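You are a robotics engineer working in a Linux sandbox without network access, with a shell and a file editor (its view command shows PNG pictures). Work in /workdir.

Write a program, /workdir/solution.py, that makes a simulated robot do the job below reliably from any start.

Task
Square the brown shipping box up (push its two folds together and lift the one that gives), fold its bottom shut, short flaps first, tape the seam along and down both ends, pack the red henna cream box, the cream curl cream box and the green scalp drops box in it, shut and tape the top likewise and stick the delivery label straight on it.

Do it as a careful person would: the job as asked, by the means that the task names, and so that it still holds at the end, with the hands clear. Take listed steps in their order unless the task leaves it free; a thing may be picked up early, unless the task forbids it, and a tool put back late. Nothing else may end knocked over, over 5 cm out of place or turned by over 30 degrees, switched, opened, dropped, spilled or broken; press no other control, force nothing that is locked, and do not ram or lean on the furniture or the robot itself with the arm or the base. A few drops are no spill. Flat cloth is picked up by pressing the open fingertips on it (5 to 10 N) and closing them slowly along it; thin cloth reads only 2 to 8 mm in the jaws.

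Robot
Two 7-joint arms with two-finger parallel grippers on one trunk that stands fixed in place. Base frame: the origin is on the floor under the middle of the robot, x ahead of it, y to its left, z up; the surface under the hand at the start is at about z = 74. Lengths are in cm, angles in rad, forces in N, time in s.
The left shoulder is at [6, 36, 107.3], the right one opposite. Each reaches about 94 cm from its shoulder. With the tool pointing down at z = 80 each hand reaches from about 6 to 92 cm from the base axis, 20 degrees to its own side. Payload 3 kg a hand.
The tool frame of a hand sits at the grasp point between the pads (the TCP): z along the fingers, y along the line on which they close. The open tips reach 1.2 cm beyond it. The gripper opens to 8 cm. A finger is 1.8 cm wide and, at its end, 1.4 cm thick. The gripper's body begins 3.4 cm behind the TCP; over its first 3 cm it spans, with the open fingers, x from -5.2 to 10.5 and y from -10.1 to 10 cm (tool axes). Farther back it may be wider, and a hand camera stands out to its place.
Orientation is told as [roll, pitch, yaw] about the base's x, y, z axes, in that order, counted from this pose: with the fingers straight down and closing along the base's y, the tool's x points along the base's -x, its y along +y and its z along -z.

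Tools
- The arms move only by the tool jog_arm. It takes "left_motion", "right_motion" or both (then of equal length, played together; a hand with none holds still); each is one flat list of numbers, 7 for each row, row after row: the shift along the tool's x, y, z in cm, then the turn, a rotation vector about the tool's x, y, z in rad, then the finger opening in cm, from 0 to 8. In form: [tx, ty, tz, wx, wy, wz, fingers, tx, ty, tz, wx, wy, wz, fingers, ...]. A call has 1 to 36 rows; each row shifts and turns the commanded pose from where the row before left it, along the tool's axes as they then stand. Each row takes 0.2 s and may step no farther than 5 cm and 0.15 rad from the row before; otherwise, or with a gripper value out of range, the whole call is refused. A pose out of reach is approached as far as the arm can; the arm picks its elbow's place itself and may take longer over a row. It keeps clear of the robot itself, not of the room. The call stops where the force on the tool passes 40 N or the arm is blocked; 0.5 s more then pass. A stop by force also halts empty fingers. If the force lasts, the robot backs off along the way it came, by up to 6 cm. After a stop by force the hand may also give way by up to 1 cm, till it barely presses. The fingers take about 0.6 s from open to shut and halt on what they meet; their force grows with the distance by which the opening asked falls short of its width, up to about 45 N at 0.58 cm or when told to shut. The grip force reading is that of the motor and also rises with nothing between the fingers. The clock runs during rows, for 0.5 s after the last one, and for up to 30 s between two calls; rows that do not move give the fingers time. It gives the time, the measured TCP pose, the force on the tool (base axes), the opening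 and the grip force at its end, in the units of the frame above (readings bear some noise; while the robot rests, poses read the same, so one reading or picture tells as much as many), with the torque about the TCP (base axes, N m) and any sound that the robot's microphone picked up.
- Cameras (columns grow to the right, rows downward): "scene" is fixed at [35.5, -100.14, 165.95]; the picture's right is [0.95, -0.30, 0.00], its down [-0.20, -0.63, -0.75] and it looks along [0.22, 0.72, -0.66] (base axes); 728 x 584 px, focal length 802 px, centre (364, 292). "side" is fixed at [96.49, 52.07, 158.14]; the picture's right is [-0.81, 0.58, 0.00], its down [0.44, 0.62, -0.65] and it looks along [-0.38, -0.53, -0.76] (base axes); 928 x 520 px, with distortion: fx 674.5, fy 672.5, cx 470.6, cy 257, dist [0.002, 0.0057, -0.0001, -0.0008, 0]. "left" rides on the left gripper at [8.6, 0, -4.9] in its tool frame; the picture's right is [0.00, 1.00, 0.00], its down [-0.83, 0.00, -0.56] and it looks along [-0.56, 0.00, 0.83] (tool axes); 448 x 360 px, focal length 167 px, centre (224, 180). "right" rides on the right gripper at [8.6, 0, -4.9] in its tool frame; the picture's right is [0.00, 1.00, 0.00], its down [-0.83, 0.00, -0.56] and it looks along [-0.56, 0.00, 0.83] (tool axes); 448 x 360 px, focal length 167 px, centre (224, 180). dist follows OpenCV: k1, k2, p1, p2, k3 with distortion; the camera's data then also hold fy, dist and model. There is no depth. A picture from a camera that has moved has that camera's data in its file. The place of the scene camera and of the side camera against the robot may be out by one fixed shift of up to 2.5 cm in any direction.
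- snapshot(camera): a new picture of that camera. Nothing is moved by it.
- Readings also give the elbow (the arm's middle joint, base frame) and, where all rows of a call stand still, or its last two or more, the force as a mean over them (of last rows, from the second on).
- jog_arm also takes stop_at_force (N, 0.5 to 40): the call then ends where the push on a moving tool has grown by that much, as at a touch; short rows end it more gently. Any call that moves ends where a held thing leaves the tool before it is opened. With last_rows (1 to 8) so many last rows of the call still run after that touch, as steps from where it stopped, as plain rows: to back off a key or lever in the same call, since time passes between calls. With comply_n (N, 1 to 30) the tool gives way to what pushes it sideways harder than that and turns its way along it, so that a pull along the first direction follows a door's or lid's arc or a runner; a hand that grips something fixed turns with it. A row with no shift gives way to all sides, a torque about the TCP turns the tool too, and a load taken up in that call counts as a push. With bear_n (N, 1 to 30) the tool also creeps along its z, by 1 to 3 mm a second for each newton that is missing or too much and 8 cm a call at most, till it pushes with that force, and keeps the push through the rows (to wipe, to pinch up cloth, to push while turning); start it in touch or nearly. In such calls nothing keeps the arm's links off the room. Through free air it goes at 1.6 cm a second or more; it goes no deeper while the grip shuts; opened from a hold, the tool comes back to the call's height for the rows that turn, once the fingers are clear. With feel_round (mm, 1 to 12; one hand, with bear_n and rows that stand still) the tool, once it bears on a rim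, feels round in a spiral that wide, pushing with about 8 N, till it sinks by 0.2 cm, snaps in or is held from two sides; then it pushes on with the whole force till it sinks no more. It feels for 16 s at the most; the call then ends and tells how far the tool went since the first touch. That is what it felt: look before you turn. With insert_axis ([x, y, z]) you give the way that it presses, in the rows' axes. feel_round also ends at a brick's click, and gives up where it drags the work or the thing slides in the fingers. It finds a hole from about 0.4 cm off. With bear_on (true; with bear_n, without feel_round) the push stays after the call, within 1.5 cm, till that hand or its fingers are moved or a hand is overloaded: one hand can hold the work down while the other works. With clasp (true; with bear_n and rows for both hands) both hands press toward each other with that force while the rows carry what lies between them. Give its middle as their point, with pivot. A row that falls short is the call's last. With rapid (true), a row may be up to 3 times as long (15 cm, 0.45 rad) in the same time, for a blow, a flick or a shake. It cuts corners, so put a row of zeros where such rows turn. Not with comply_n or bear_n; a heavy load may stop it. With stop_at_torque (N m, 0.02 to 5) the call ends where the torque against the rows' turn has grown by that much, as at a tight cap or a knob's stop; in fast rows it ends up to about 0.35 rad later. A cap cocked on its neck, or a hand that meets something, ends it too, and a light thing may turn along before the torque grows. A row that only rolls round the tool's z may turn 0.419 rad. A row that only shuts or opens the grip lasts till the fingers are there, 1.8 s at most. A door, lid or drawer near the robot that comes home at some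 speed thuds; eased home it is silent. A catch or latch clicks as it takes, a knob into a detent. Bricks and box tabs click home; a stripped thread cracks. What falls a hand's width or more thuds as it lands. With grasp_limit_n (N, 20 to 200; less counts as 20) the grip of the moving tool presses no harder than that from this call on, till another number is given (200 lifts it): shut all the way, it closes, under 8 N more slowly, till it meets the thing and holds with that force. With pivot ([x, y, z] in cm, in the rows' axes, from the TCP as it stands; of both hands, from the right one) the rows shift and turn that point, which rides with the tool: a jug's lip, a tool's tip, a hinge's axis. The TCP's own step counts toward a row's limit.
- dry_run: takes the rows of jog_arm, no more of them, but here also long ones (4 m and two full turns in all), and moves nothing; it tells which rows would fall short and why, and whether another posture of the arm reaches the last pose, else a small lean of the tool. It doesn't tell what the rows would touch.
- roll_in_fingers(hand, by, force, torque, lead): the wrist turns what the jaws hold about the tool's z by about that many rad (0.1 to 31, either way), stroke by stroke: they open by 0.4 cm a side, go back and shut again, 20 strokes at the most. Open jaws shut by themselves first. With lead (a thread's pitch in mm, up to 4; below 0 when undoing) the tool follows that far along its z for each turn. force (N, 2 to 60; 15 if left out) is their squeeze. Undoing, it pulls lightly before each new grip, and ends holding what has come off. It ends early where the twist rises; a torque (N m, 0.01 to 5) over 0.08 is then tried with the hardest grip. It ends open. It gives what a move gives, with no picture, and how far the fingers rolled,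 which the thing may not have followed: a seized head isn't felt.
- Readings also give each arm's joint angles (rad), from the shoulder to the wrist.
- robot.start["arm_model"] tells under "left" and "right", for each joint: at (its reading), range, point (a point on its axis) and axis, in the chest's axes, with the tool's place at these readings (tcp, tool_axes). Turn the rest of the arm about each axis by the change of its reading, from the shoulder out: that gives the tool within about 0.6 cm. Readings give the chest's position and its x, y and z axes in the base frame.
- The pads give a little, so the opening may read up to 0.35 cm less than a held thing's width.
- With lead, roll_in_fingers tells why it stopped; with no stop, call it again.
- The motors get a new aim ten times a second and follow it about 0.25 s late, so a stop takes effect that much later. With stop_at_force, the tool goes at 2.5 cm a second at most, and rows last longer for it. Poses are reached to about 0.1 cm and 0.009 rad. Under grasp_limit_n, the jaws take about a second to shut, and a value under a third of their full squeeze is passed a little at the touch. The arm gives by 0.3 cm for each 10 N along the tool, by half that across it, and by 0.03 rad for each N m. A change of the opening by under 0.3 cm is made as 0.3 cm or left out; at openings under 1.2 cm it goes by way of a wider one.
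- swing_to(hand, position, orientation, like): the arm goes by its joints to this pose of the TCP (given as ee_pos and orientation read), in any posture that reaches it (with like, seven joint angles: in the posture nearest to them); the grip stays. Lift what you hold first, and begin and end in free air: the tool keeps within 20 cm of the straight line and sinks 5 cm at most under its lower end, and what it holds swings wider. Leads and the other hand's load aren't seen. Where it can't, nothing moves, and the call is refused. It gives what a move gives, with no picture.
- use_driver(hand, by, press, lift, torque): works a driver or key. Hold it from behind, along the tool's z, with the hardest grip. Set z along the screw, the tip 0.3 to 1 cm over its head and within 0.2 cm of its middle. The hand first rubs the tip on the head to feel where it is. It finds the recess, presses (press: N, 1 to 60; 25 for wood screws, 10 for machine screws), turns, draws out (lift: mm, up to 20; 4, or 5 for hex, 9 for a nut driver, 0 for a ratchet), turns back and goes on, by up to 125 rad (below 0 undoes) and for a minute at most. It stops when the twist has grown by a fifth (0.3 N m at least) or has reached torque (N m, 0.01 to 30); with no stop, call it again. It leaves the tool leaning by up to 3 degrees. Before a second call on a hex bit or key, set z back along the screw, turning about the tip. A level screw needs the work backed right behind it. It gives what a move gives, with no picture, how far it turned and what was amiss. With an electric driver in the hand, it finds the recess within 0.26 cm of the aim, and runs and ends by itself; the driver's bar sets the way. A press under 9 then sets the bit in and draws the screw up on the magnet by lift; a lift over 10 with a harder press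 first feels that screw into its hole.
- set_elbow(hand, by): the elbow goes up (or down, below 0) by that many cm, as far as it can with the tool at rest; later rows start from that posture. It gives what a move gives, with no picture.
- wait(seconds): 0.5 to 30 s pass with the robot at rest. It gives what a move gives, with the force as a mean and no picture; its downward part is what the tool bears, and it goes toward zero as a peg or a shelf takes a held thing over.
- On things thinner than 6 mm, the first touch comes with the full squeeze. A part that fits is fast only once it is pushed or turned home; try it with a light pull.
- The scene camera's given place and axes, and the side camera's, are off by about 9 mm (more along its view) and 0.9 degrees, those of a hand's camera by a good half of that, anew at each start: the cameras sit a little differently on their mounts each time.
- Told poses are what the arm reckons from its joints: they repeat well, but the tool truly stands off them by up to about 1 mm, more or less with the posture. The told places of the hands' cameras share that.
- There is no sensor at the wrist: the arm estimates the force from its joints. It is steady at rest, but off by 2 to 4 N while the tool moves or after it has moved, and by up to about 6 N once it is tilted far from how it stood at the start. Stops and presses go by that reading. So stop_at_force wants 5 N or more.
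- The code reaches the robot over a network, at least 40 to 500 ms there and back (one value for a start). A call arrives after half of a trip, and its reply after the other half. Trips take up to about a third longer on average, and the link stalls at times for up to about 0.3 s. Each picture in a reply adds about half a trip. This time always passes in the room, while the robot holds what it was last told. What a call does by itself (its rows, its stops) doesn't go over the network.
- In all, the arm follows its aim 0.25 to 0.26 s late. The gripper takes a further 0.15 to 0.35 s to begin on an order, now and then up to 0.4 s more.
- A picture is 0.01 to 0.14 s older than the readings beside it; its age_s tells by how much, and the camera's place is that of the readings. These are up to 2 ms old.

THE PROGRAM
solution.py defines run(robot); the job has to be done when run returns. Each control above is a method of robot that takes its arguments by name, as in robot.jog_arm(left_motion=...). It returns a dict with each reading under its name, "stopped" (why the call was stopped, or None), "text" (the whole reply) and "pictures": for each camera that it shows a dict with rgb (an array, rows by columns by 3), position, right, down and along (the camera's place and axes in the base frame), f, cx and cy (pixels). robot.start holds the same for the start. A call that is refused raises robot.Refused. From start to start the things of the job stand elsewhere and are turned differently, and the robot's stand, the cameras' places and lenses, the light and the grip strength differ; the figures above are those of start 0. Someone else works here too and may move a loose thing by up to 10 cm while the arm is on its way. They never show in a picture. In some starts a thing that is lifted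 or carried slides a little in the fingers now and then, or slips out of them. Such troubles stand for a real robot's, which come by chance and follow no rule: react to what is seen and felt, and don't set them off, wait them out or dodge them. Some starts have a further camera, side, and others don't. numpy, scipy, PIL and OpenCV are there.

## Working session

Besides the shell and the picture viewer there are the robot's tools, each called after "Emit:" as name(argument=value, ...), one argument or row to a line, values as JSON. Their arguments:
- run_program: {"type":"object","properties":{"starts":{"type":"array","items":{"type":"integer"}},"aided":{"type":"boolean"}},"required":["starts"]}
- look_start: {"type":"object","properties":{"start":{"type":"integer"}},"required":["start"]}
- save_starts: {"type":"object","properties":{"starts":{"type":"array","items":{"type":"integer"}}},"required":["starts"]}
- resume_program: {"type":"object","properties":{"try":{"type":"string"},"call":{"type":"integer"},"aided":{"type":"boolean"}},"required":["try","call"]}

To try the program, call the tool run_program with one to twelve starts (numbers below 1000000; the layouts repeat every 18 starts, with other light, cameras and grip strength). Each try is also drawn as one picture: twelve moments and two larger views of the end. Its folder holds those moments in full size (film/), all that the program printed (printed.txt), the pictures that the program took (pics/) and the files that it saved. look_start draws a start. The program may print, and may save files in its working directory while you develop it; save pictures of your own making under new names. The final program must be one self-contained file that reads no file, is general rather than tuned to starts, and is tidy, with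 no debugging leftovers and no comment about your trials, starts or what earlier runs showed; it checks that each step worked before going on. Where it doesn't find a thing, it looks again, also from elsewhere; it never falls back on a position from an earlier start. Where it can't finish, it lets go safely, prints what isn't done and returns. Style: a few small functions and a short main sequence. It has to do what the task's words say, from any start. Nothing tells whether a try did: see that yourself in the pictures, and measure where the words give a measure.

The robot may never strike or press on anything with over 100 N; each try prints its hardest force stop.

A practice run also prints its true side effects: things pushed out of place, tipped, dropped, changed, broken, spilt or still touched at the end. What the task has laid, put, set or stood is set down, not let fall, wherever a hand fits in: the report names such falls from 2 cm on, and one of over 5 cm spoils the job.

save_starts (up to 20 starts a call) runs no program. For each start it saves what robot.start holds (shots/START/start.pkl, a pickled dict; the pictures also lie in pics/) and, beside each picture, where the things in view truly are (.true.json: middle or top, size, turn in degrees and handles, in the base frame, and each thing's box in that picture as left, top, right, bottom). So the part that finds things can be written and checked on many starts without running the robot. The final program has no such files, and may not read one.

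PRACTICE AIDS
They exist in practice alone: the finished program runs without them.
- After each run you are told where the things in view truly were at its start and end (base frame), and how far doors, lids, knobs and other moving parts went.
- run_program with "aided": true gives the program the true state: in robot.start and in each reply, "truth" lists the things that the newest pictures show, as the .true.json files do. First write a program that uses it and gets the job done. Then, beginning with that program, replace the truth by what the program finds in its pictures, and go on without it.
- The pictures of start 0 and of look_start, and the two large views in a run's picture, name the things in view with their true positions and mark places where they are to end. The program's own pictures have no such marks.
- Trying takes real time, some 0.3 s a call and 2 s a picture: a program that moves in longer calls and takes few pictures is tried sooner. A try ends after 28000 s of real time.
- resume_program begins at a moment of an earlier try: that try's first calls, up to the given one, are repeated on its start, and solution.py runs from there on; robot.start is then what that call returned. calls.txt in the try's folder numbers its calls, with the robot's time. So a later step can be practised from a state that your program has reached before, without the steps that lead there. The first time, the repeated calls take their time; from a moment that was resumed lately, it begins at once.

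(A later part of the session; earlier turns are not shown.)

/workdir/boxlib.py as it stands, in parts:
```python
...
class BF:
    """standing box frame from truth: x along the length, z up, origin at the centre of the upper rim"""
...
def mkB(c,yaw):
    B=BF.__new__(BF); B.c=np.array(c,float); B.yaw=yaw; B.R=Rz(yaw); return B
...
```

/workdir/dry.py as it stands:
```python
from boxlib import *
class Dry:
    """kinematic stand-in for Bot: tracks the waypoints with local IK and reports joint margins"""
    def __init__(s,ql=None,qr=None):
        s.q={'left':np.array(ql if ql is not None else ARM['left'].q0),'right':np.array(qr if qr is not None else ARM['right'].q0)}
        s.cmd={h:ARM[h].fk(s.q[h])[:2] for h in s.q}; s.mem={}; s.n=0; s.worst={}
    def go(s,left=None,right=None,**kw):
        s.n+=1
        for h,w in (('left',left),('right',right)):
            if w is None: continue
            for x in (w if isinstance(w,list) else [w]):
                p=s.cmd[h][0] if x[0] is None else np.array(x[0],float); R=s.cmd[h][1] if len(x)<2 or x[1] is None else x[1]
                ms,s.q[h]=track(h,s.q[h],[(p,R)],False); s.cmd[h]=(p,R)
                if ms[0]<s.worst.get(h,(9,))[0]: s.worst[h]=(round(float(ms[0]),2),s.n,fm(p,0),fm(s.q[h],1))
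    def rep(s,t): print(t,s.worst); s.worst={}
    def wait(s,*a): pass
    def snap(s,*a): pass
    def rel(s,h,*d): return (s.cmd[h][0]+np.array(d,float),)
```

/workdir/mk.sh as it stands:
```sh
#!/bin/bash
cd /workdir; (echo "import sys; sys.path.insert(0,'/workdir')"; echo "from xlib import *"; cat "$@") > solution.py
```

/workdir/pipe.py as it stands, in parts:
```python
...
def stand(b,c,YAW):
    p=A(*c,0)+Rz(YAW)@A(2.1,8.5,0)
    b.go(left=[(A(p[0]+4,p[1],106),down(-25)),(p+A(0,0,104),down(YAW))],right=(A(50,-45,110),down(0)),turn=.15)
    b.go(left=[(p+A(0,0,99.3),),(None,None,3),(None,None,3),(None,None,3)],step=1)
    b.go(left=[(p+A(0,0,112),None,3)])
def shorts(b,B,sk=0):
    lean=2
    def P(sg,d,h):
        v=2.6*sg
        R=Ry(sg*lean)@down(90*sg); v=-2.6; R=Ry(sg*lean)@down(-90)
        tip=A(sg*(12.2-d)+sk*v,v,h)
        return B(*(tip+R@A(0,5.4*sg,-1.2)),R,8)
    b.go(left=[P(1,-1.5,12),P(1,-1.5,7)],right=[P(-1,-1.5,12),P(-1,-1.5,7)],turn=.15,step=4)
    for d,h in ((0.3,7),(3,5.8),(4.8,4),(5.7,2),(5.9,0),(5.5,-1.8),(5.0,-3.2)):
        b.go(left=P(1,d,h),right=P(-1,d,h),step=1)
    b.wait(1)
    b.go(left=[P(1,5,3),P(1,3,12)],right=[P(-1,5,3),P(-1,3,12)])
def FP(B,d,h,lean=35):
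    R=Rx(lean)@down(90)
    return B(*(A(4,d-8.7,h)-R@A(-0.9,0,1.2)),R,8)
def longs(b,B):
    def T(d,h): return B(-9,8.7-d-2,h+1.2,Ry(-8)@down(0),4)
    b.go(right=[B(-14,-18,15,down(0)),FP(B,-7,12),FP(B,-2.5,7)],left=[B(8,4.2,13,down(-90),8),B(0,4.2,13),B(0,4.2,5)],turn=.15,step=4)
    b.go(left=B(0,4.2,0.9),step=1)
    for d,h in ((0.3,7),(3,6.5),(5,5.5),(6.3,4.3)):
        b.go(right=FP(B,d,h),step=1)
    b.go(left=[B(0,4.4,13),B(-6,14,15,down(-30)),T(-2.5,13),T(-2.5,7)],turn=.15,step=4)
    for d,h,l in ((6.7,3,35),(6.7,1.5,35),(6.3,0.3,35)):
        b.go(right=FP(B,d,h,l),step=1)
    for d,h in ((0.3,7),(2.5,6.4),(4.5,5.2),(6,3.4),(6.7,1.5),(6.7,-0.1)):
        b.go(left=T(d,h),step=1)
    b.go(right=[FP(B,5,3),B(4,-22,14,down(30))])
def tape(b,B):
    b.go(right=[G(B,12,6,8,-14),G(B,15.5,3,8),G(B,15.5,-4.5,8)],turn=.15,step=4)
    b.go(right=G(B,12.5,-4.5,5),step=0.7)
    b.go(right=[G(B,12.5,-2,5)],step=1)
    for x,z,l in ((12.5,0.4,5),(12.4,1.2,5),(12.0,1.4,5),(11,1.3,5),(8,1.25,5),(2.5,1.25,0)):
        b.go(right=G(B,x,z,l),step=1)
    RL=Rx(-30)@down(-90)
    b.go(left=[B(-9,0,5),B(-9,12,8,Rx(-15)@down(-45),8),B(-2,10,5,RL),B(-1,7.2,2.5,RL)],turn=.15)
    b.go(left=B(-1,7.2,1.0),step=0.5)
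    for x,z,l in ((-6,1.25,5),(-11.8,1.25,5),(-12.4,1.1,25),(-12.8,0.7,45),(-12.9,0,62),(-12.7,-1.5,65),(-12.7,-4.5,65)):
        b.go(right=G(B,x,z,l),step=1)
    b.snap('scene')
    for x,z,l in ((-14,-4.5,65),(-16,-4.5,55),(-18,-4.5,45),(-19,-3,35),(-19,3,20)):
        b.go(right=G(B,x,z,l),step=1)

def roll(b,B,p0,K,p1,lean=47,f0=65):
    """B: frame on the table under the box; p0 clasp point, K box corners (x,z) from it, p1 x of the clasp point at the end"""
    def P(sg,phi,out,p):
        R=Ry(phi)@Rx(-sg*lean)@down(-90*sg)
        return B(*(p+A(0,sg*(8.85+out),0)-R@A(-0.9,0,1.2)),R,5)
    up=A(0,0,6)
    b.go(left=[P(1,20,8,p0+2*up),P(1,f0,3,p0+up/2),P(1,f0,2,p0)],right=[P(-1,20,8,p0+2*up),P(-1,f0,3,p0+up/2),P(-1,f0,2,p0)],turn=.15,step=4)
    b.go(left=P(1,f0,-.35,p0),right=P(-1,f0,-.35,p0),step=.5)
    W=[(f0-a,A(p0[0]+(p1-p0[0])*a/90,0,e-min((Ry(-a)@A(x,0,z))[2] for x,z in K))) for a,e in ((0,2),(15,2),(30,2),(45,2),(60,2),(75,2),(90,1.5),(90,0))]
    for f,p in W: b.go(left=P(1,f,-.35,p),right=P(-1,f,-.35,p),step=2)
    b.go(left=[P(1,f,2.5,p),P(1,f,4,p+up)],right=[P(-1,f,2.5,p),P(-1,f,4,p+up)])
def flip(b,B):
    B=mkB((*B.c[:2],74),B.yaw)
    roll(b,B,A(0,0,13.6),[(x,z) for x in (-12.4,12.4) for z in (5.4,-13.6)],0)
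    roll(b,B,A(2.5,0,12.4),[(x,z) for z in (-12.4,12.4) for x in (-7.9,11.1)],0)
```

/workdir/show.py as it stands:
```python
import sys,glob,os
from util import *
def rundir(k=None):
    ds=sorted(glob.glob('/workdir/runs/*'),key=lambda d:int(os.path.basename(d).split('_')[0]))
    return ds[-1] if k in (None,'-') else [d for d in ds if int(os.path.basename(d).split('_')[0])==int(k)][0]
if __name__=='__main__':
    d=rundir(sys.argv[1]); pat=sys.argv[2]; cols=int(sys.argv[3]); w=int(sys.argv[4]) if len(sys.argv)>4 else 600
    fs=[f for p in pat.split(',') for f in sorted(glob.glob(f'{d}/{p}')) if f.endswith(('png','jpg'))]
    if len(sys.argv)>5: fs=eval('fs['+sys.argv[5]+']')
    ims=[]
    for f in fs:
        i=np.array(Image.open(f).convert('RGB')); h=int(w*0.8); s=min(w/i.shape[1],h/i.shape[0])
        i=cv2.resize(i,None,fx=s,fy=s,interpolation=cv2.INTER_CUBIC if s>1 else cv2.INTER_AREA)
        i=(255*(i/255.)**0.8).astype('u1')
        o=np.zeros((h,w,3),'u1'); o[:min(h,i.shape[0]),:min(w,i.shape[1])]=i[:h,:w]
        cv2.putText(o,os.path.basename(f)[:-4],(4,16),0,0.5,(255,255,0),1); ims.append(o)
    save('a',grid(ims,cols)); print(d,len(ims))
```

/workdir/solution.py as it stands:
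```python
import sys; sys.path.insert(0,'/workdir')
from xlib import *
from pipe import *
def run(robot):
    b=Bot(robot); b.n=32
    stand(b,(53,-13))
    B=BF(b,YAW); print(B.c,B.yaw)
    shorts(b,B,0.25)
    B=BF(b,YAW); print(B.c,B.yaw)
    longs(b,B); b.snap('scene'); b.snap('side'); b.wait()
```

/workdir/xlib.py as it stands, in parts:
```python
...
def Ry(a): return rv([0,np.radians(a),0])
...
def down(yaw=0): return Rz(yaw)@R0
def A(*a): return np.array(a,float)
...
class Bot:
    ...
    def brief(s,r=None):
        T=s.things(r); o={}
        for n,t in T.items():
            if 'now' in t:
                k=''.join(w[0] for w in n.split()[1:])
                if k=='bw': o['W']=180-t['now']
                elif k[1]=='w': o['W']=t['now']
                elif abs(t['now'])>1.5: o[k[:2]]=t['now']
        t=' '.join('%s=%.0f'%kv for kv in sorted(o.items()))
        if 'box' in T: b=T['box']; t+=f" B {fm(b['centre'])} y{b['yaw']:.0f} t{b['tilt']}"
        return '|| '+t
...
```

```bash
cd /workdir; python3 - <<'E'
s=open('/workdir/pipe.py').read()
s=s.replace("P(1,","Q(-1,",0)
a=s.index("def shorts"); e=s.index("def FP")
s=s[:a]+'''def shorts(b,B,sk=0):
    lean=2
    def P(sg,d,h):
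        v=2.6; R=Ry(sg*lean)@down(90)
        if sg<0: v=-2.6; R=Ry(sg*lean)@down(-90)
        tip=A(sg*(12.2-d)+sk*v,v,h)
        return B(*(tip+R@A(0,-5.4,-1.2)),R,8)
    b.go(left=[P(-1,-1.5,12),P(-1,-1.5,7)],right=[P(1,-1.5,12),P(1,-1.5,7)],turn=.15,step=4)
    for d,h in ((0.3,7),(3,5.8),(4.8,4),(5.7,2),(5.9,0),(5.5,-1.8),(5.0,-3.2)):
        b.go(left=P(-1,d,h),right=P(1,d,h),step=1)
    b.wait(1)
    b.go(left=[P(-1,5,3),P(-1,3,12)],right=[P(1,5,3),P(1,3,12)])
'''+s[e:]
s=s.replace("B(-14,-18,15,down(0)),","B(12,-18,15,down(90)),").replace("B(8,4.2,13,down(-90),8)","B(-8,4.2,13,down(-90),8)")
s=s.replace("(-12.8,0.7,45),(-12.9,0,62),(-12.7,-1.5,65),(-12.7,-4.5,65)","(-12.8,0.7,40),(-12.9,0,48),(-12.7,-1.5,50),(-12.7,-4.5,50)").replace("(-14,-4.5,65),(-16,-4.5,55),(-18,-4.5,45),(-19,-3,35)","(-14,-4.5,47),(-16,-4.5,40),(-18,-4.5,33),(-19,-3,28)")
open('/workdir/pipe.py','w').write(s)
d=open('/workdir/dry.py').read()
d=d.replace("    def rep(","""        pts={}
        for h in s.q:
            p,R,P,W=ARM[h].fk(s.q[h]); K=[P[1],P[3],P[5],p-R[:,2]*21,p-R[:,2]*12]
            pts[h]=np.vstack([np.linspace(K[i],K[i+1],8) for i in range(4)])
        d=np.linalg.norm(pts['left'][:,None]-pts['right'][None],axis=2).min()
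        if d<s.worst.get('d',(99,))[0]: s.worst['d']=(round(float(d),1),s.n)
    def rep(""")
open('/workdir/dry.py','w').write(d)
E
cat > t.py <<'E'
from pipe import *; from dry import Dry
def w(b):
    r=' '.join('%s%5.2f@%d'%(h[0],max(-9,b.worst[h][0]),b.worst[h][1]) for h in ('left','right'))+' d%.0f'%b.worst['d'][0]; b.worst={}; return r
for Y in (-10,0,10):
 for c in ((56,-12),(58,-18),(60,-10),(62,-14)):
  o=[]
  for rim in (92.65,84.4):
    b=Dry(); B=mkB((*c,rim),Y); shorts(b,B); o.append(w(b)); longs(b,B); o.append(w(b))
    b.q['right']=ARM['right'].q0.copy(); b.go(right=(A(66,-48,110),down(10))); tape(b,B); o.append(w(b))
  b=Dry(); flip(b,B); o.append(w(b)); print(Y,c,' | '.join(o))
E
python3 t.py
```

```text
-10 (56, -12) l 0.92@1 r 1.05@1 d12 | l 0.86@16 r 0.72@10 d15 | l 0.81@37 r-7.83@46 d21 | l 0.86@1 r 0.97@1 d13 | l 0.80@16 r 0.68@10 d14 | l 0.75@37 r-3.70@49 d21 | l 0.57@21 r 0.36@21 d38
-10 (58, -18) l 1.15@8 r 1.03@1 d10 | l 1.01@11 r 0.80@10 d15 | l 1.00@37 r-8.85@47 d21 | l 1.00@8 r 0.96@1 d12 | l 0.89@11 r 0.77@10 d14 | l 0.89@38 r-3.13@49 d21 | l 0.32@13 r 0.41@22 d38
-10 (60, -10) l 0.94@1 r 0.36@1 d11 | l 0.92@16 r 0.85@10 d15 | l 0.90@37 r 0.07@47 d21 | l 0.88@1 r 0.77@1 d12 | l 0.87@16 r 0.81@10 d15 | l 0.84@37 r 0.11@49 d21 | l 0.41@13 r 0.42@22 d38
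-10 (62, -14) l 1.12@1 r-9.00@3 d10 | l 1.00@11 r-9.00@10 d24 | l 1.04@37 r 0.07@47 d21 | l 1.03@8 r 0.69@1 d11 | l 0.88@11 r 0.89@10 d15 | l 0.89@38 r 0.12@49 d21 | l-3.63@13 r 0.46@21 d38
0 (56, -12) l 1.04@1 r 0.96@1 d9 | l 0.86@16 r 0.86@26 d15 | l 0.75@37 r-4.78@47 d21 | l 0.98@1 r 0.93@1 d11 | l 0.81@16 r 0.83@12 d14 | l 0.69@37 r 0.01@49 d21 | l 0.43@21 r 0.43@21 d38
0 (58, -18) l 1.09@8 r 0.96@1 d6 | l 0.96@25 r 0.90@19 d14 | l 0.93@37 r 0.02@47 d21 | l 0.95@8 r 0.93@1 d9 | l 0.91@11 r 0.89@13 d14 | l 0.88@37 r 0.07@49 d21 | l 0.45@21 r 0.47@21 d38
0 (60, -10) l 1.06@1 r-9.00@3 d8 | l 0.92@16 r-9.00@10 d23 | l 0.82@37 r 0.09@46 d21 | l 1.00@1 r 0.63@1 d10 | l 0.86@16 r 0.96@10 d15 | l 0.76@37 r 0.14@49 d21 | l 0.49@21 r 0.50@21 d38
0 (62, -14) l 1.12@8 r-2.62@1 d6 | l 1.02@11 r 1.06@19 d15 | l 0.96@37 r 0.14@47 d21 | l 0.97@8 r 0.47@1 d8 | l 0.90@11 r 1.04@13 d15 | l 0.91@37 r 0.18@48 d21 | l 0.51@22 r 0.55@21 d38
10 (56, -12) l 1.17@1 r 0.90@1 d5 | l 0.76@25 r 0.95@19 d14 | l 0.71@37 r 0.08@47 d21 | l 1.05@8 r 0.90@1 d8 | l 0.72@25 r 0.94@15 d14 | l 0.65@37 r 0.13@49 d21 | l 0.43@20 r 0.51@21 d38
10 (58, -18) l 1.01@8 r 0.93@1 d3 | l 0.77@25 r 0.99@19 d13 | l 0.79@37 r 0.19@47 d19 | l 0.88@8 r 0.92@1 d6 | l 0.75@25 r 0.98@17 d13 | l 0.77@37 r 0.22@48 d20 | l 0.45@21 r 0.54@21 d38
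10 (60, -10) l 1.18@8 r-2.47@1 d4 | l 0.85@25 r 1.11@18 d14 | l 0.77@37 r 0.20@47 d21 | l 1.03@8 r 0.44@1 d6 | l 0.82@25 r 1.09@19 d15 | l 0.72@37 r 0.24@48 d21 | l 0.44@21 r 0.58@12 d38
10 (62, -14) l 1.05@8 r-3.05@1 d2 | l 0.86@25 r 1.17@19 d14 | l 0.88@37 r 0.28@46 d21 | l 0.91@8 r-0.36@1 d4 | l 0.84@25 r 1.08@19 d14 | l 0.82@38 r 0.31@48 d20 | l 0.44@20 r 0.41@12 d38
```

```bash
cd /workdir
python3 - <<'E'
s=open('/workdir/pipe.py').read()
s=s.replace("(-12.8,0.7,40),(-12.9,0,48),(-12.7,-1.5,50),(-12.7,-4.5,50)","(-12.8,0.7,42),(-12.9,0,57),(-12.7,-1.5,60),(-12.7,-4.5,60)").replace("(-14,-4.5,47),(-16,-4.5,40),(-18,-4.5,33),(-19,-3,28)","(-14,-4.5,57),(-16,-4.5,50),(-18,-4.5,43),(-19,-3,35)")
s=s[:s.index('def roll')]+'''
def CP(sg,p,yaw,phi,out,lean=47):
    R=Rz(yaw)@Ry(phi)@Rx(-sg*lean)@down(-90*sg)
    return (p+Rz(yaw)@A(0,sg*(8.85+out),0)-R@A(-0.9,0,1.2),R,5)
def clasp(b,W,press=-.35):
    """W: (point, yaw, phi) of the clasp"""
    def go(L,**k): b.go(left=[CP(1,*w) for w in L],right=[CP(-1,*w) for w in L],**k)
    p,y,f=W[0]; up=A(0,0,6)
    go([(p+2*up,y,min(f,30),9),(p+up/2,y,f,3.5),(p,y,f,2)],turn=.15,step=4)
    go([(p,y,f,press)],step=.5)
    for w in W[1:]: go([(*w,press)],step=2,turn=.1)
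    p,y,f=W[-1]
    go([(p,y,f,2.5),(p+up,y,max(f,0),5),(p+2*up,y,10,9)])
def turn(b,B,c,yaw):
    z=B.c[2]-3; p0=A(*B.c[:2],z); p1=A(*c,z); up=A(0,0,1)
    clasp(b,[(p0,B.yaw,15),(p0+up,B.yaw,15),(p1+up,yaw,15),(p1,yaw,15)])
def roll(b,p0,y0,K,c,y1,f0=65):
    W=[(p0,y0,f0)]
    for a,e in ((0,2),(22,2),(45,2),(68,2),(90,1.5),(90,0)):
        t=a/90; W.append((A(*(p0[:2]*(1-t)+A(*c)*t),74+e-min((Ry(-a)@A(x,0,z))[2] for x,z in K)),y0+(y1-y0)*t,f0-a))
    clasp(b,W)
def flip(b,B,c):
    roll(b,A(*B.c[:2],87.6),B.yaw,[(x,z) for x in (-12.4,12.4) for z in (5.4,-13.6)],(53,-14),0)
    roll(b,A(55.5,-14,86.4),0,[(x,z) for z in (-12.4,12.4) for x in (-7.9,11.1)],c,-20)
'''
open('/workdir/pipe.py','w').write(s)
E
cat > t.py <<'E'
from pipe import *; from dry import Dry
def w(b):
    r=' '.join('%s%5.2f@%d'%(h[0],max(-9,b.worst[h][0]),b.worst[h][1]) for h in ('left','right'))+' d%.0f'%b.worst['d'][0]; b.worst={}; return r
for c in ((55,-12),(52,-16),(57,-15),(52,-10)):
  for rim in (92.65,84.4):
    o=[]
    b=Dry(); B=mkB((*c,rim),-25); shorts(b,B); o.append(w(b)); c2=(c[0],c[1]-3); turn(b,B,c2,30); o.append(w(b)); B=mkB((*c2,rim),30); longs(b,B); o.append(w(b))
    b.q['right']=ARM['right'].q0.copy(); b.go(right=(A(66,-48,110),down(10))); tape(b,B); o.append(w(b))
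    b=Dry(); flip(b,B,c); o.append(w(b)); print(c,' | '.join(o))
E
python3 t.py
cat > e1.py <<'E'
from pipe import *
def run(robot):
    b=Bot(robot); b.n=32
    stand(b,(55,-12),-25)
    B=BF(b); print(B.c,B.yaw)
    shorts(b,B,0.25)
    B=BF(b); print(B.c,B.yaw)
    turn(b,B,(55,-15),30)
    B=BF(b); print(B.c,B.yaw)
    longs(b,B); b.snap('scene'); b.wait()
E
./mk.sh e1.py
```

```text
(55, -12) l 0.77@1 r 1.18@1 d16 | l 0.53@15 r 0.39@10 d38 | l 0.41@28 r 1.09@24 d9 | l 0.45@43 r-9.00@50 d12 | l 0.55@1 r 0.19@17 d38
(55, -12) l 0.70@1 r 1.06@8 d16 | l 0.59@15 r 0.38@10 d38 | l 0.45@22 r 1.08@24 d10 | l 0.50@44 r 0.40@53 d18 | l 0.55@1 r 0.19@17 d38
(52, -16) l 0.83@1 r 1.06@6 d15 | l 0.55@15 r 0.33@10 d38 | l 0.34@26 r 0.96@24 d8 | l 0.40@43 r 0.39@52 d16 | l 0.55@1 r 0.19@17 d38
(52, -16) l 0.76@1 r 1.04@6 d16 | l 0.49@15 r 0.31@10 d38 | l 0.42@22 r 0.95@24 d9 | l 0.50@44 r 0.40@54 d16 | l 0.55@1 r 0.19@17 d38
(57, -15) l 0.89@1 r 1.14@1 d14 | l 0.64@15 r 0.47@10 d38 | l 0.44@22 r 1.16@25 d8 | l 0.50@43 r-1.89@34 d17 | l 0.54@9 r-2.37@1 d38
(57, -15) l 0.83@1 r 1.04@8 d16 | l 0.71@15 r 0.45@10 d38 | l 0.52@22 r 1.14@23 d10 | l 0.53@43 r-9.00@50 d3 | l 0.54@9 r-2.37@1 d38
(52, -10) l 0.65@1 r 1.14@6 d16 | l 0.42@15 r 0.29@10 d38 | l 0.34@31 r 0.99@24 d9 | l 0.37@43 r 0.30@53 d16 | l 0.44@1 r 0.14@17 d38
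(52, -10) l 0.59@1 r 1.11@8 d18 | l 0.47@15 r 0.28@10 d38 | l 0.38@22 r 0.98@23 d10 | l 0.43@44 r 0.32@54 d17 | l 0.44@1 r 0.14@17 d38
```

Emit:
resume_program(
  try="013_start5",
  call=32,
  aided=true,
)

```text
start 5: the program crashed; ended at 90 s after 10 calls; force stops 1, the hardest at 43 N; side effects: order carton left bottom is still touched; order carton right bottom is still touched; picture: runs/029_start5/film.png
truly, at the start (base frame, cm): brown shipping box middle [61.1, -17.3, 74.2], turned -90.0 degrees; red henna cream box middle [50.0, 9.5, 75.8], turned 6.0 degrees; brown shipping box inside top [56.6, -17.3, 82.8], turned -90.0 degrees; cream curl cream box middle [69.6, 15.2, 75.9], turned 118.0 degrees; green scalp drops box middle [64.3, 30.7, 75.8], turned 115.0 degrees; delivery label middle [85.9, 1.9, 81.5], turned -88.0 degrees; brown shipping box left bottom flap middle [52.0, -13.9, 74.9], turned to 0.0 degrees (shut 90.0, open 0.0); brown shipping box front bottom flap middle [51.7, -17.4, 74.2], turned to 0.0 degrees (shut 90.0, open 0.0); brown shipping box left wall middle [61.0, -13.8, 74.9], turned to 2.0 degrees (shut 90.0, open 0.0); brown shipping box back bottom flap middle [51.8, -34.4, 75.2], turned to 0.0 degrees (shut 90.0, open 0.0); brown shipping box left top flap middle [70.0, -13.7, 74.9], turned to 0.0 degrees (shut 90.0, open 0.0); brown shipping box back wall middle [61.2, -34.3, 75.2], turned to 178.0 degrees (shut 90.0, open 0.0); brown shipping box front top flap middle [70.5, -17.2, 74.2], turned to 0.0 degrees (shut 90.0, open 0.0); brown shipping box right bottom flap middle [52.2, -37.9, 74.5], turned to -0.0 degrees (shut 90.0, open 0.0); brown shipping box right wall middle [61.2,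 -37.8, 74.5], turned to 2.0 degrees (shut 90.0, open 0.0); brown shipping box back top flap middle [70.6, -34.2, 75.2], turned to 0.0 degrees (shut 90.0, open 0.0)
truly, at the end (base frame, cm): brown shipping box middle [49.9, -19.5, 87.6], turned -23.0 degrees; red henna cream box middle [41.7, 13.4, 75.8], turned -53.0 degrees; brown shipping box inside top [53.3, -11.5, 92.1], turned -23.0 degrees; cream curl cream box middle [69.6, 15.2, 75.9], turned 118.0 degrees; green scalp drops box middle [64.3, 30.7, 75.8], turned 115.0 degrees; delivery label middle [85.9, 1.9, 81.5], turned -88.0 degrees; brown shipping box left bottom flap middle [46.3, -8.7, 92.9], turned to 82.7 degrees (shut 90.0, open 0.0); brown shipping box right bottom flap middle [61.0, -14.6, 92.9], turned to 82.2 degrees (shut 90.0, open 0.0); brown shipping box right wall middle [64.8, -16.4, 87.6], turned to 87.6 degrees (shut 90.0, open 0.0); brown shipping box left wall middle [42.4, -6.8, 87.6], turned to 87.6 degrees (shut 90.0, open 0.0); brown shipping box front bottom flap middle [49.9, -19.6, 97.0], turned to -1.2 degrees (shut 90.0, open 0.0); brown shipping box back bottom flap middle [57.5, -3.3, 97.0], turned to -6.6 degrees (shut 90.0, open 0.0); brown shipping box right top flap middle [64.8, -16.4, 78.7], turned to -0.0 degrees (shut 90.0, open 0.0); brown shipping box left top flap middle [42.4, -6.8, 78.7], turned to -0.0 degrees (shut 90.0, open 0.0); brown shipping box back wall middle [57.3, -3.8, 87.6], turned to 92.4 degrees (shut 90.0, open 0.0); brown shipping box front top flap middle [49.9, -19.4, 78.3], turned to 0.8 degrees (shut 90.0, open 0.0)
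truly, parts that move: brown shipping box left bottom flap turns from 90 (shut) to 0 (open) degrees: 0 at the start, 0 to 82.7 on the way, 82.7 at the end; brown shipping box front bottom flap turns from 90 (shut) to 0 (open) degrees: 0 at the start, -7.4 to 0 on the way, -1.2 at the end; brown shipping box left wall turns from 90 (shut) to 0 (open) degrees: 2 at the start, 2 to 96 on the way, 87.6 at the end; brown shipping box back bottom flap turns from 90 (shut) to 0 (open) degrees: 0 at the start, -8.4 to 1.4 on the way, -6.6 at the end; brown shipping box left top flap turns from 90 (shut) to 0 (open) degrees: 0 at the start, 0 to 0 on the way, -0 at the end; brown shipping box back wall turns from 90 (shut) to 0 (open) degrees: 178 at the start, 84 to 178 on the way, 92.4 at the end; brown shipping box front top flap turns from 90 (shut) to 0 (open) degrees: 0 at the start, 0 to 1.5 on the way, 0.8 at the end; brown shipping box right bottom flap turns from 90 (shut) to 0 (open) degrees: -0 at the start, -0 to 82.2 on the way, 82.2 at the end
resumed state at call 32
#33  |l 60.5,-5.2,104.0 e 0,0,0 a0 F -0,-1,-1 g0.3 |r 50.0,-45.0,109.9 e 0,0,-0.1 a0 F -0,2,-0 g5.0  || W=76 bb=-8 fb=-5 lb=29 B 50.1,-17.9,89.9 y-25 t81
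#34  |l 60.5,-5.2,99.3 e 0,0,0 a0 F 0,-2,1 g3.0  || W=76 bb=-4 fb=-5 lb=29 B 49.7,-18.8,87.6 y-25 t90
#35  |l 60.5,-5.2,112.0 e 0,0,0 a0 F 0,-0,1 g3.0  || W=76 bb=-4 fb=-5 lb=29 B 49.7,-18.8,87.6 y-25 t90
[ 55.1  -12.    92.65] -25.0
#36  |l 36.0,-6.0,100.7 e 0,0,0 a0 F -2,0,1 g8.0 |r 74.1,-18.0,100.6 e 0,0,0 a0 F 0,0,0 g8.0  || W=76 bb=-4 fb=-5 lb=29 B 49.7,-18.8,87.6 y-25 t90
#37  |l 37.8,-6.8,100.7 e 0.1,0,0 a0 F -0,-1,3 g8.0 |r 72.5,-17.2,100.6 e -0.1,0,-0.1 a0 F -0,-0,-0 g8.0  || W=76 bb=-4 fb=-5 lb=29 B 49.2,-18.6,87.6 y-25 t90
#38  |l 40.1,-8.0,99.4 e 0,-0.1,0 a0 F -4,-1,1 g8.0 |r 70.1,-16.2,99.5 e 0,-0.1,0.1 a0 F 4,1,2 g8.0  || W=79 bb=-4 fb=-6 lb=37 rb=12 B 48.5,-18.6,87.6 y-24 t90
#39  |l 41.8,-8.7,97.8 e 0,0,0.1 a0 F -3,1,3 g8.0 |r 68.5,-15.4,98.0 e 0,-0.1,0.3 a1 F 1,1,6 g8.0  || W=84 bb=-4 fb=-5 lb=55 rb=28 B 49.1,-19.2,87.6 y-23 t90
#40  |l 42.7,-9.2,96.1 e 0.1,-0.1,0.4 a1 F -3,0,9 g8.0 |r 67.5,-14.9,96.0 e -0.1,0,0.3 a1 F -1,0,7 g8.0  || W=85 bb=-4 fb=-7 lb=69 rb=54 B 49.3,-19.3,87.6 y-23 t90
#41  |l 43.2,-9.3,94.6 e 0.5,-0.1,1.0 a2 F 5,0,17 g8.0 |r 67.2,-14.8,94.1 e -0.2,0,0.5 a1 F -6,1,13 g8.0  || W=87 bb=-7 fb=-7 lb=79 rb=78 B 49.6,-19.5,87.6 y-23 t90
#42  |l 43.6,-9.2,94.1 e 1.2,-0.3,2.2 a5 F -1,1,5 g8.0 |r 67.4,-14.8,93.8 e -0.4,0.3,1.9 a3 F -1,1,3 g8.0 stopped in row 2 (right hand): F passed its limit at 43 N (the readings are from after the stop) || W=88 bb=-7 lb=83 rb=82 B 49.9,-19.5,87.6 y-23 t90
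force stop
```

```bash
cd /workdir; python3 - <<'E'
s=open('/workdir/pipe.py').read()
a=s.index("def shorts"); e=s.index("def FP")
s=s[:a]+'''def shorts(b,B,sk=0):
    lean=5
    def P(sg,d,h,sh=0):
        v=2.6*sg; R=Ry(sg*lean)@down(90*sg)
        tip=A(sg*(12.2-d)+sk*v*min(1,max(0,1.2-d/5)),v-sg*sh,h)
        return B(*(tip+R@A(0,-5.4,-1.2)),R,8)
    b.go(left=[P(-1,-1.5,12),P(-1,-1.5,5.3)],right=[P(1,-1.5,12),P(1,-1.5,5.3)],turn=.15,step=4)
    k=sk*4
    for d,h,sh in ((0.3,5.3,0),(2.6,4.6,0),(4.3,3.4,.1),(5.5,2.1,.3),(6.1,1.0,.5),(6.3,0.3,.7),(6.4,-0.4,.7),(6,-1.8,.4),(5.0,-3.2,0)):
        b.go(left=P(-1,d,h,sh*k),right=P(1,d,h,sh*k),step=1)
    b.wait(1)
    b.go(left=[P(-1,5,3),P(-1,3,12)],right=[P(1,5,3),P(1,3,12)])
'''+s[e:]
open('/workdir/pipe.py','w').write(s)
s=open('/workdir/xlib.py').read()
s=s.replace("t=' '.join('%s=%.0f'%kv for kv in sorted(o.items()))","t=' '.join(('%s=%.1f' if kv[0]=='W' else '%s=%.0f')%kv for kv in sorted(o.items()))")
open('/workdir/xlib.py','w').write(s)
E
cat > e1.py <<'E'
from pipe import *
def run(robot):
    b=Bot(robot)
    B=BF(b); print(B.c,B.yaw)
    shorts(b,B,0.25)
    B=BF(b); print(B.c,B.yaw)
    turn(b,B,(55,-15),30)
    B=BF(b); print(B.c,B.yaw)
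    longs(b,B); b.snap('scene'); b.wait()
E
./mk.sh e1.py
```

```text
(no output)
```

Emit:
resume_program(
  try="029_start5",
  call=35,
  aided=true,
)

```text
start 5: the program crashed; ended at 126 s after 25 calls; force stops 1, the hardest at 48 N; side effects: order carton back bottom is still touched; order carton front bottom is still touched; picture: runs/030_start5/film.png
truly, at the start (base frame, cm): brown shipping box middle [61.1, -17.3, 74.2], turned -90.0 degrees; red henna cream box middle [50.0, 9.5, 75.8], turned 6.0 degrees; brown shipping box inside top [56.6, -17.3, 82.8], turned -90.0 degrees; cream curl cream box middle [69.6, 15.2, 75.9], turned 118.0 degrees; green scalp drops box middle [64.3, 30.7, 75.8], turned 115.0 degrees; delivery label middle [85.9, 1.9, 81.5], turned -88.0 degrees; brown shipping box left bottom flap middle [52.0, -13.9, 74.9], turned to 0.0 degrees (shut 90.0, open 0.0); brown shipping box front bottom flap middle [51.7, -17.4, 74.2], turned to 0.0 degrees (shut 90.0, open 0.0); brown shipping box left wall middle [61.0, -13.8, 74.9], turned to 2.0 degrees (shut 90.0, open 0.0); brown shipping box back bottom flap middle [51.8, -34.4, 75.2], turned to 0.0 degrees (shut 90.0, open 0.0); brown shipping box left top flap middle [70.0, -13.7, 74.9], turned to 0.0 degrees (shut 90.0, open 0.0); brown shipping box back wall middle [61.2, -34.3, 75.2], turned to 178.0 degrees (shut 90.0, open 0.0); brown shipping box front top flap middle [70.5, -17.2, 74.2], turned to 0.0 degrees (shut 90.0, open 0.0); brown shipping box right bottom flap middle [52.2, -37.9, 74.5], turned to -0.0 degrees (shut 90.0, open 0.0); brown shipping box right wall middle [61.2, -37.8, 74.5], turned to 2.0 degrees (shut 90.0, open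 0.0); brown shipping box back top flap middle [70.6, -34.2, 75.2], turned to 0.0 degrees (shut 90.0, open 0.0)
truly, at the end (base frame, cm): brown shipping box middle [54.4, -20.3, 87.6], turned 33.0 degrees; cream curl cream box middle [69.6, 15.2, 75.9], turned 118.0 degrees; green scalp drops box middle [64.3, 30.7, 75.8], turned 115.0 degrees; delivery label middle [85.9, 1.9, 81.5], turned -88.0 degrees; brown shipping box front bottom flap middle [53.6, -19.0, 96.8], turned to 20.7 degrees (shut 90.0, open 0.0); brown shipping box back bottom flap middle [45.6, -5.5, 97.0], turned to 1.9 degrees (shut 90.0, open 0.0); brown shipping box right bottom flap middle [56.5, -8.5, 92.8], turned to 83.3 degrees (shut 90.0, open 0.0); brown shipping box left bottom flap middle [43.4, -17.2, 92.5], turned to 88.1 degrees (shut 90.0, open 0.0); brown shipping box right wall middle [60.2, -6.3, 87.6], turned to 87.9 degrees (shut 90.0, open 0.0); brown shipping box left wall middle [39.7, -19.4, 87.6], turned to 87.9 degrees (shut 90.0, open 0.0); brown shipping box back wall middle [45.5, -5.4, 87.6], turned to 92.1 degrees (shut 90.0, open 0.0); brown shipping box front top flap middle [54.4, -20.4, 78.3], turned to -1.5 degrees (shut 90.0, open 0.0); brown shipping box right top flap middle [60.2, -6.3, 78.7], turned to -0.0 degrees (shut 90.0, open 0.0); brown shipping box left top flap middle [39.7, -19.4, 78.7], turned to -0.0 degrees (shut 90.0, open 0.0); brown shipping box back top flap middle [45.6, -5.5, 78.3], turned to 2.0 degrees (shut 90.0, open 0.0); label feeder middle [88.5, 2.0, 77.7], turned -88.0 degrees
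truly, parts that move: brown shipping box left bottom flap turns from 90 (shut) to 0 (open) degrees: 0 at the start, 0 to 115.5 on the way, 88.1 at the end; brown shipping box front bottom flap turns from 90 (shut) to 0 (open) degrees: 0 at the start, -5.4 to 33.3 on the way, 20.7 at the end; brown shipping box left wall turns from 90 (shut) to 0 (open) degrees: 2 at the start, 2 to 90.2 on the way, 87.9 at the end; brown shipping box back bottom flap turns from 90 (shut) to 0 (open) degrees: 0 at the start, -8.4 to 6.7 on the way, 1.9 at the end; brown shipping box left top flap turns from 90 (shut) to 0 (open) degrees: 0 at the start, 0 to 0 on the way, -0 at the end; brown shipping box back wall turns from 90 (shut) to 0 (open) degrees: 178 at the start, 89.8 to 178 on the way, 92.1 at the end; brown shipping box front top flap turns from 90 (shut) to 0 (open) degrees: 0 at the start, -1.5 to 1.5 on the way, -1.5 at the end; brown shipping box right bottom flap turns from 90 (shut) to 0 (open) degrees: -0 at the start, -0 to 147.2 on the way, 83.3 at the end
 e 0.1,-0.1,0.2 a1 F 2,-1,4 g8.0 |r 66.5,-15.0,91.7 e -0.1,0,0.1 a1 F -2,0,5 g8.0  || W=88.4 bb=-8 lb=105 rb=116 B 50.1,-19.8,87.6 y-24 t90
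#45  |l 42.9,-9.0,90.7 e 0.5,-0.1,0.5 a1 F 7,-2,10 g8.0 |r 67.6,-15.1,90.1 e -0.2,0,0 a1 F -5,-0,3 g8.0  || W=87.5 bb=-8 lb=115 rb=146 B 49.7,-19.6,87.6 y-24 t90
#46 wait  || W=87.5 bb=-8 lb=116 rb=147 B 49.7,-19.6,87.6 y-24 t90
#47  |l 40.3,-7.9,105.3 e 0,0,0 a0 F 1,-3,-0 g8.0 |r 69.8,-16.0,105.3 e 0,0,-0.1 a0 F 1,0,-1 g8.0  || W=87.7 bb=-7 lb=64 rb=93 B 50.3,-19.8,87.6 y-25 t90
[ 54.25 -12.1   92.65] -25.0
#48  |l 59.5,-1.0,89.8 e 0,-0.1,0 a0 F -1,-1,2 g5.0 |r 49.0,-23.3,89.7 e 0,0,-0.1 a0 F -2,2,-1 g5.0  || W=87.7 bb=-7 lb=64 rb=93 B 50.3,-19.8,87.6 y-25 t90
#49  |l 58.8,-2.8,89.8 e 0.3,0.3,0 a0 F 1,5,3 g5.0 |r 50.0,-21.4,89.8 e 0,-0.2,-0.1 a0 F -5,-6,-1 g5.0  || W=87.7 bb=-7 lb=64 rb=93 B 50.3,-19.8,87.6 y-25 t90
#50  |l 58.8,-2.8,90.8 e 0.3,0.3,0 a0 F 2,3,2 g5.0 |r 50.0,-21.4,90.7 e 0,-0.2,-0.1 a0 F -4,-6,-2 g5.0  || W=87.7 bb=-7 lb=64 rb=93 B 50.3,-19.8,87.6 y-25 t90
#51  |l 50.0,-6.1,90.8 e 0,0.2,-0.1 a0 F -4,5,3 g5.0 |r 60.2,-24.0,90.8 e 0.2,-0.3,0 a0 F 4,-9,-4 g5.0  || W=87.7 bb=-7 lb=64 rb=93 B 56.8,-24.1,87.6 y30 t90
#52  |l 49.9,-6.2,89.7 e -0.2,0.2,-0.1 a0 F -5,6,4 g5.0 |r 60.3,-23.9,89.9 e 0.3,-0.3,0.1 a0 F 5,-8,-2 g5.0  || W=87.7 bb=-7 lb=64 rb=93 B 56.8,-24.1,87.6 y30 t90
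#53  |l 45.3,1.7,101.7 e -0.1,0,-0.1 a0 F -0,-2,2 g5.0 |r 64.8,-31.8,101.7 e 0.1,0,-0.1 a0 F -2,-0,-3 g5.0  || W=87.7 bb=-7 lb=64 rb=93 B 56.8,-24.1,87.6 y30 t90
[ 52.75 -16.4   92.65] 30.0
#54  |l 50.7,-12.8,97.6 e 0,0,0 a0 F 1,-1,1 g8.0 |r 62.5,-25.4,100.0 e 0,-0.1,-0.1 a0 F -2,0,-2 g8.0  || W=87.7 bb=-7 lb=64 rb=93 B 56.8,-24.1,87.6 y30 t90
#55  |l 50.7,-12.8,93.6 e 0.1,0,0.1 a0 F 0,-1,4 g8.0  || W=87.7 bb=-7 lb=90 rb=91 B 56.3,-24.2,87.6 y31 t90
#56  |r 61.2,-23.0,100.0 e 0,-0.1,-0.1 a0 F -0,-2,-2 g8.0  || W=87.7 bb=-7 lb=91 rb=91 B 56.3,-24.2,87.6 y31 t90
#57  |r 59.9,-20.9,99.7 e 0.1,-0.3,0 a1 F 2,-4,-0 g8.0  || W=87.7 bb=-2 bt=4 fb=13 lb=91 rb=91 B 56.1,-23.2,87.8 y33 t91
#58  |r 59.0,-19.2,98.6 e 0.2,-0.4,0 a1 F 2,-7,2 g8.0  || W=87.7 bb=6 bt=10 fb=22 lb=90 rb=91 B 55.5,-22.2,87.9 y33 t91
#59  |r 58.3,-18.1,97.9 e 0.1,-0.4,0.4 a1 F 2,-7,8 g8.0  || W=87.7 bb=7 bt=12 fb=33 lb=90 rb=90 B 55.3,-21.8,87.6 y33 t91
#60  |l 40.3,-13.0,102.6 e 0,-0.1,1.7 a0 F -0,-0,5 g4.0 stopped in row 17 (left hand): F passed its limit at 48 N (the readings are from after the stop) || W=87.9 bb=2 fb=21 lb=88 rb=83 B 54.4,-20.3,87.6 y33 t90
force stop
```

```bash
cd /workdir; sed -n 1,14p runs/030_start5/printed.txt | cut -c1-200; python3 show.py 30 'film/*' 2 700 '-4:'; ls runs/030_start5/film
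```

```text
resumed state at call 35
[ 55.1  -12.    92.65] -25.0
#36  |l 36.0,-6.0,98.7 e -0.1,0,0 a0 F -1,1,1 g8.0 |r 74.1,-18.0,98.6 e 0,0.1,0 a0 F 0,0,-1 g8.0  || W=76.2 bb=-4 fb=-5 lb=29 B 49.7,-18.8,87.6 y-25 t90
#37  |l 37.7,-6.8,98.7 e 0,0,0 a0 F -0,-1,3 g8.0 |r 72.5,-17.3,98.6 e -0.1,0,-0.1 a0 F 0,-1,-1 g8.0  || W=76.2 bb=-4 fb=-5 lb=29 rb=3 B 49.0,-18.5,87.6 y-25 t90
#38  |l 39.9,-7.8,98.0 e 0,0,0 a0 F -2,-1,1 g8.0 |r 70.3,-16.3,98.1 e 0,-0.1,0.1 a0 F 5,1,2 g8.0  || W=82.7 bb=-4 fb=-3 lb=39 rb=13 B 49.3,-19.1,87.6 y-24 t90
#39  |l 41.6,-8.5,96.8 e -0.1,0,0 a0 F -3,1,2 g8.0 |r 68.5,-15.5,97.0 e 0.1,0,0.2 a0 F 2,1,4 g8.0  || W=86.3 bb=-4 lb=55 rb=40 B 50.1,-19.6,87.6 y-24 t90
#40  |l 43.0,-9.0,95.5 e -0.1,-0.1,0.1 a0 F -4,1,3 g8.0 |r 67.3,-15.2,95.5 e 0.1,-0.1,0 a0 F 5,-1,1 g8.0  || W=88.5 bb=-4 lb=70 rb=62 B 50.5,-19.9,87.6 y-24 t90
#41  |l 43.6,-9.1,94.5 e -0.1,-0.1,0.1 a0 F -4,1,4 g8.0 |r 66.6,-15.1,94.5 e 0.1,-0.1,0.2 a0 F 5,-2,2 g8.0  || W=89.6 bb=-6 lb=80 rb=75 B 50.4,-20.0,87.6 y-24 t90
#42  |l 43.9,-9.0,93.8 e -0.1,-0.1,0.2 a0 F -5,0,7 g8.0 |r 66.3,-15.2,93.8 e 0.1,-0.1,0.1 a0 F 3,0,5 g8.0  || W=90.1 bb=-7 lb=85 rb=84 B 50.4,-20.0,87.6 y-25 t90
#43  |l 44.1,-9.1,93.2 e 0,-0.2,0.2 a0 F -1,-2,6 g8.0 |r 66.2,-15.1,93.2 e 0.1,-0.1,0.3 a0 F 3,2,6 g8.0  || W=90.2 bb=-8 lb=91 rb=92 B 50.4,-20.0,87.6 y-25 t90
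#44  |l 43.7,-9.1,91.8 e 0.1,-0.1,0.2 a1 F 2,-1,4 g8.0 |r 66.5,-15.0,91.7 e -0.1,0,0.1 a1 F -2,0,5 g8.0  || W=88.4 bb=-8 lb=105 rb=116 B 50.1,-19.8,87.6 y-24 t90
#45  |l 42.9,-9.0,90.7 e 0.5,-0.1,0.5 a1 F 7,-2,10 g8.0 |r 67.6,-15.1,90.1 e -0.2,0,0 a1 F -5,-0,3 g8.0  || W=87.5 bb=-8 lb=115 rb=146 B 49.7,-19.6,87.6 y-24 t90
#46 wait  || W=87.5 bb=-8 lb=116 rb=147 B 49.7,-19.6,87.6 y-24 t90
#47  |l 40.3,-7.9,105.3 e 0,0,0 a0 F 1,-3,-0 g8.0 |r 69.8,-16.0,105.3 e 0,0,-0.1 a0 F 1,0,-1 g8.0  || W=87.7 bb=-7 lb=64 rb=93 B 50.3,-19.8,87.6 y-25 t90
/workdir/runs/030_start5 4
00_69s.png
01_77s.png
02_82s.png
03_82s.png
04_87s.png
05_93s.png
06_101s.png
07_106s.png
08_114s.png
09_114s.png
10_120s.png
11_126s.png
```

View /workdir/v/a.png

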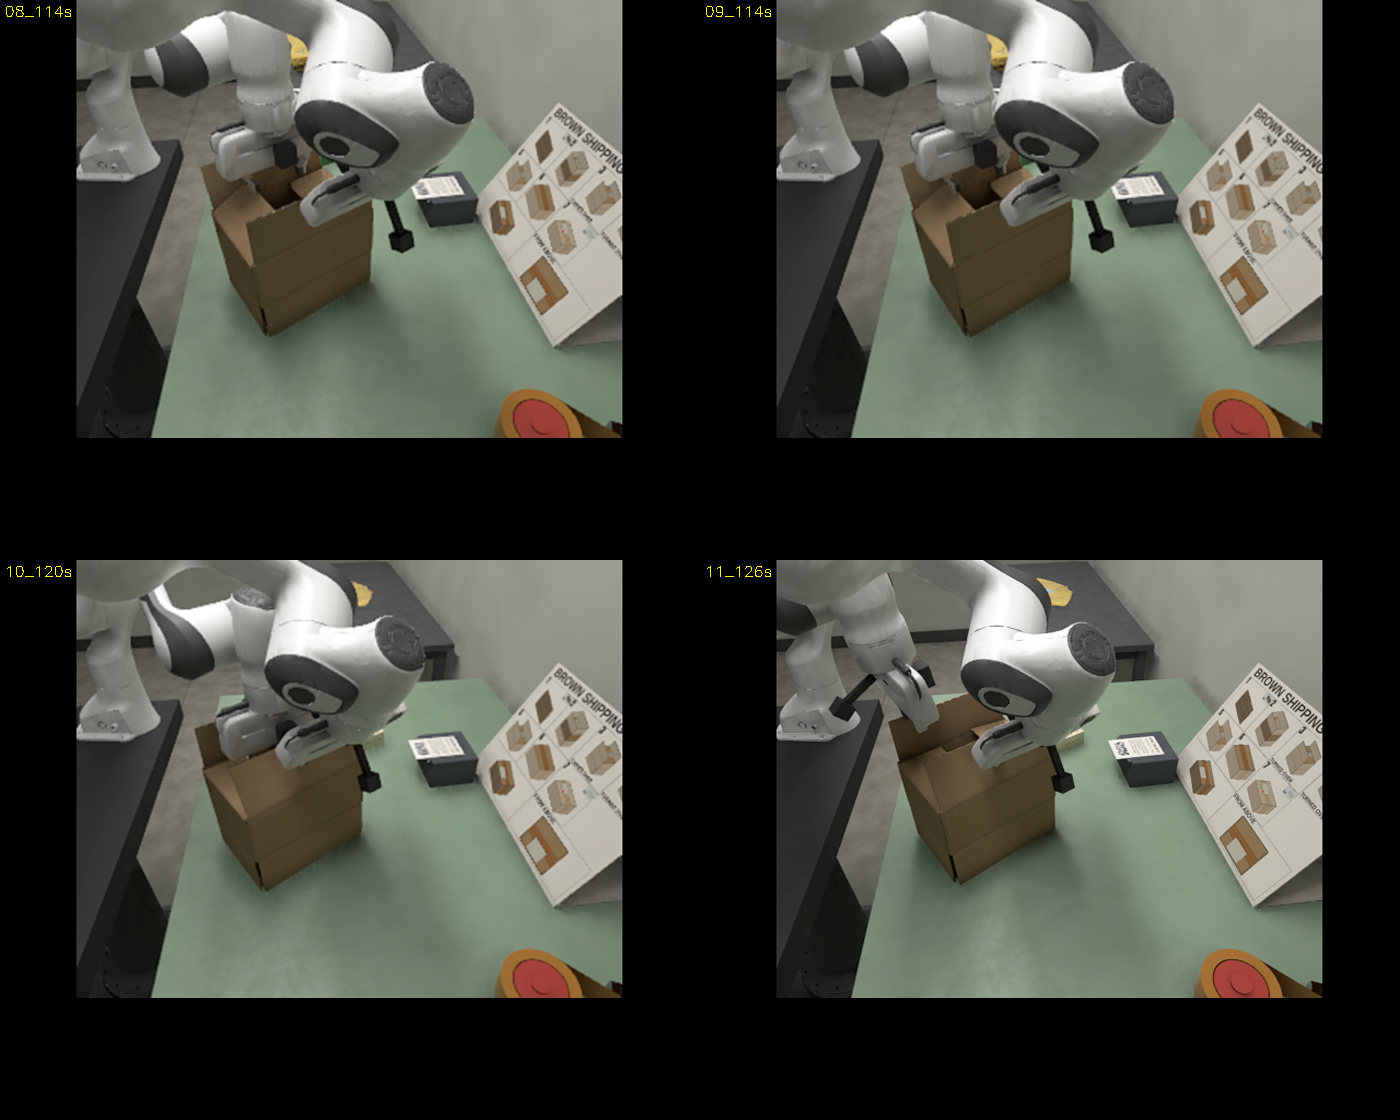

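```bash
cd /workdir
cat > e1.py <<'E'
from pipe import *
def run(robot):
    b=Bot(robot); b.tq=1
    B=BF(b); p=A(*B.c[:2],89.65); y=B.yaw
    def go(p,f,o,**k): b.go(left=CP(1,p,y,f,o),right=CP(-1,p,y,f,o),**k)
    for pr in (-.35,-.7):
        go(p,15,pr,step=.5); go(p+A(0,0,1),15,pr,step=.5); go(p+A(0,0,3),15,pr,step=.5); b.wait(2)
        b.snap('scene'); b.snap('side'); go(p,15,pr,step=.5); go(p,15,1,step=.5)
E
./mk.sh e1.py
```

```text
(no output)
```

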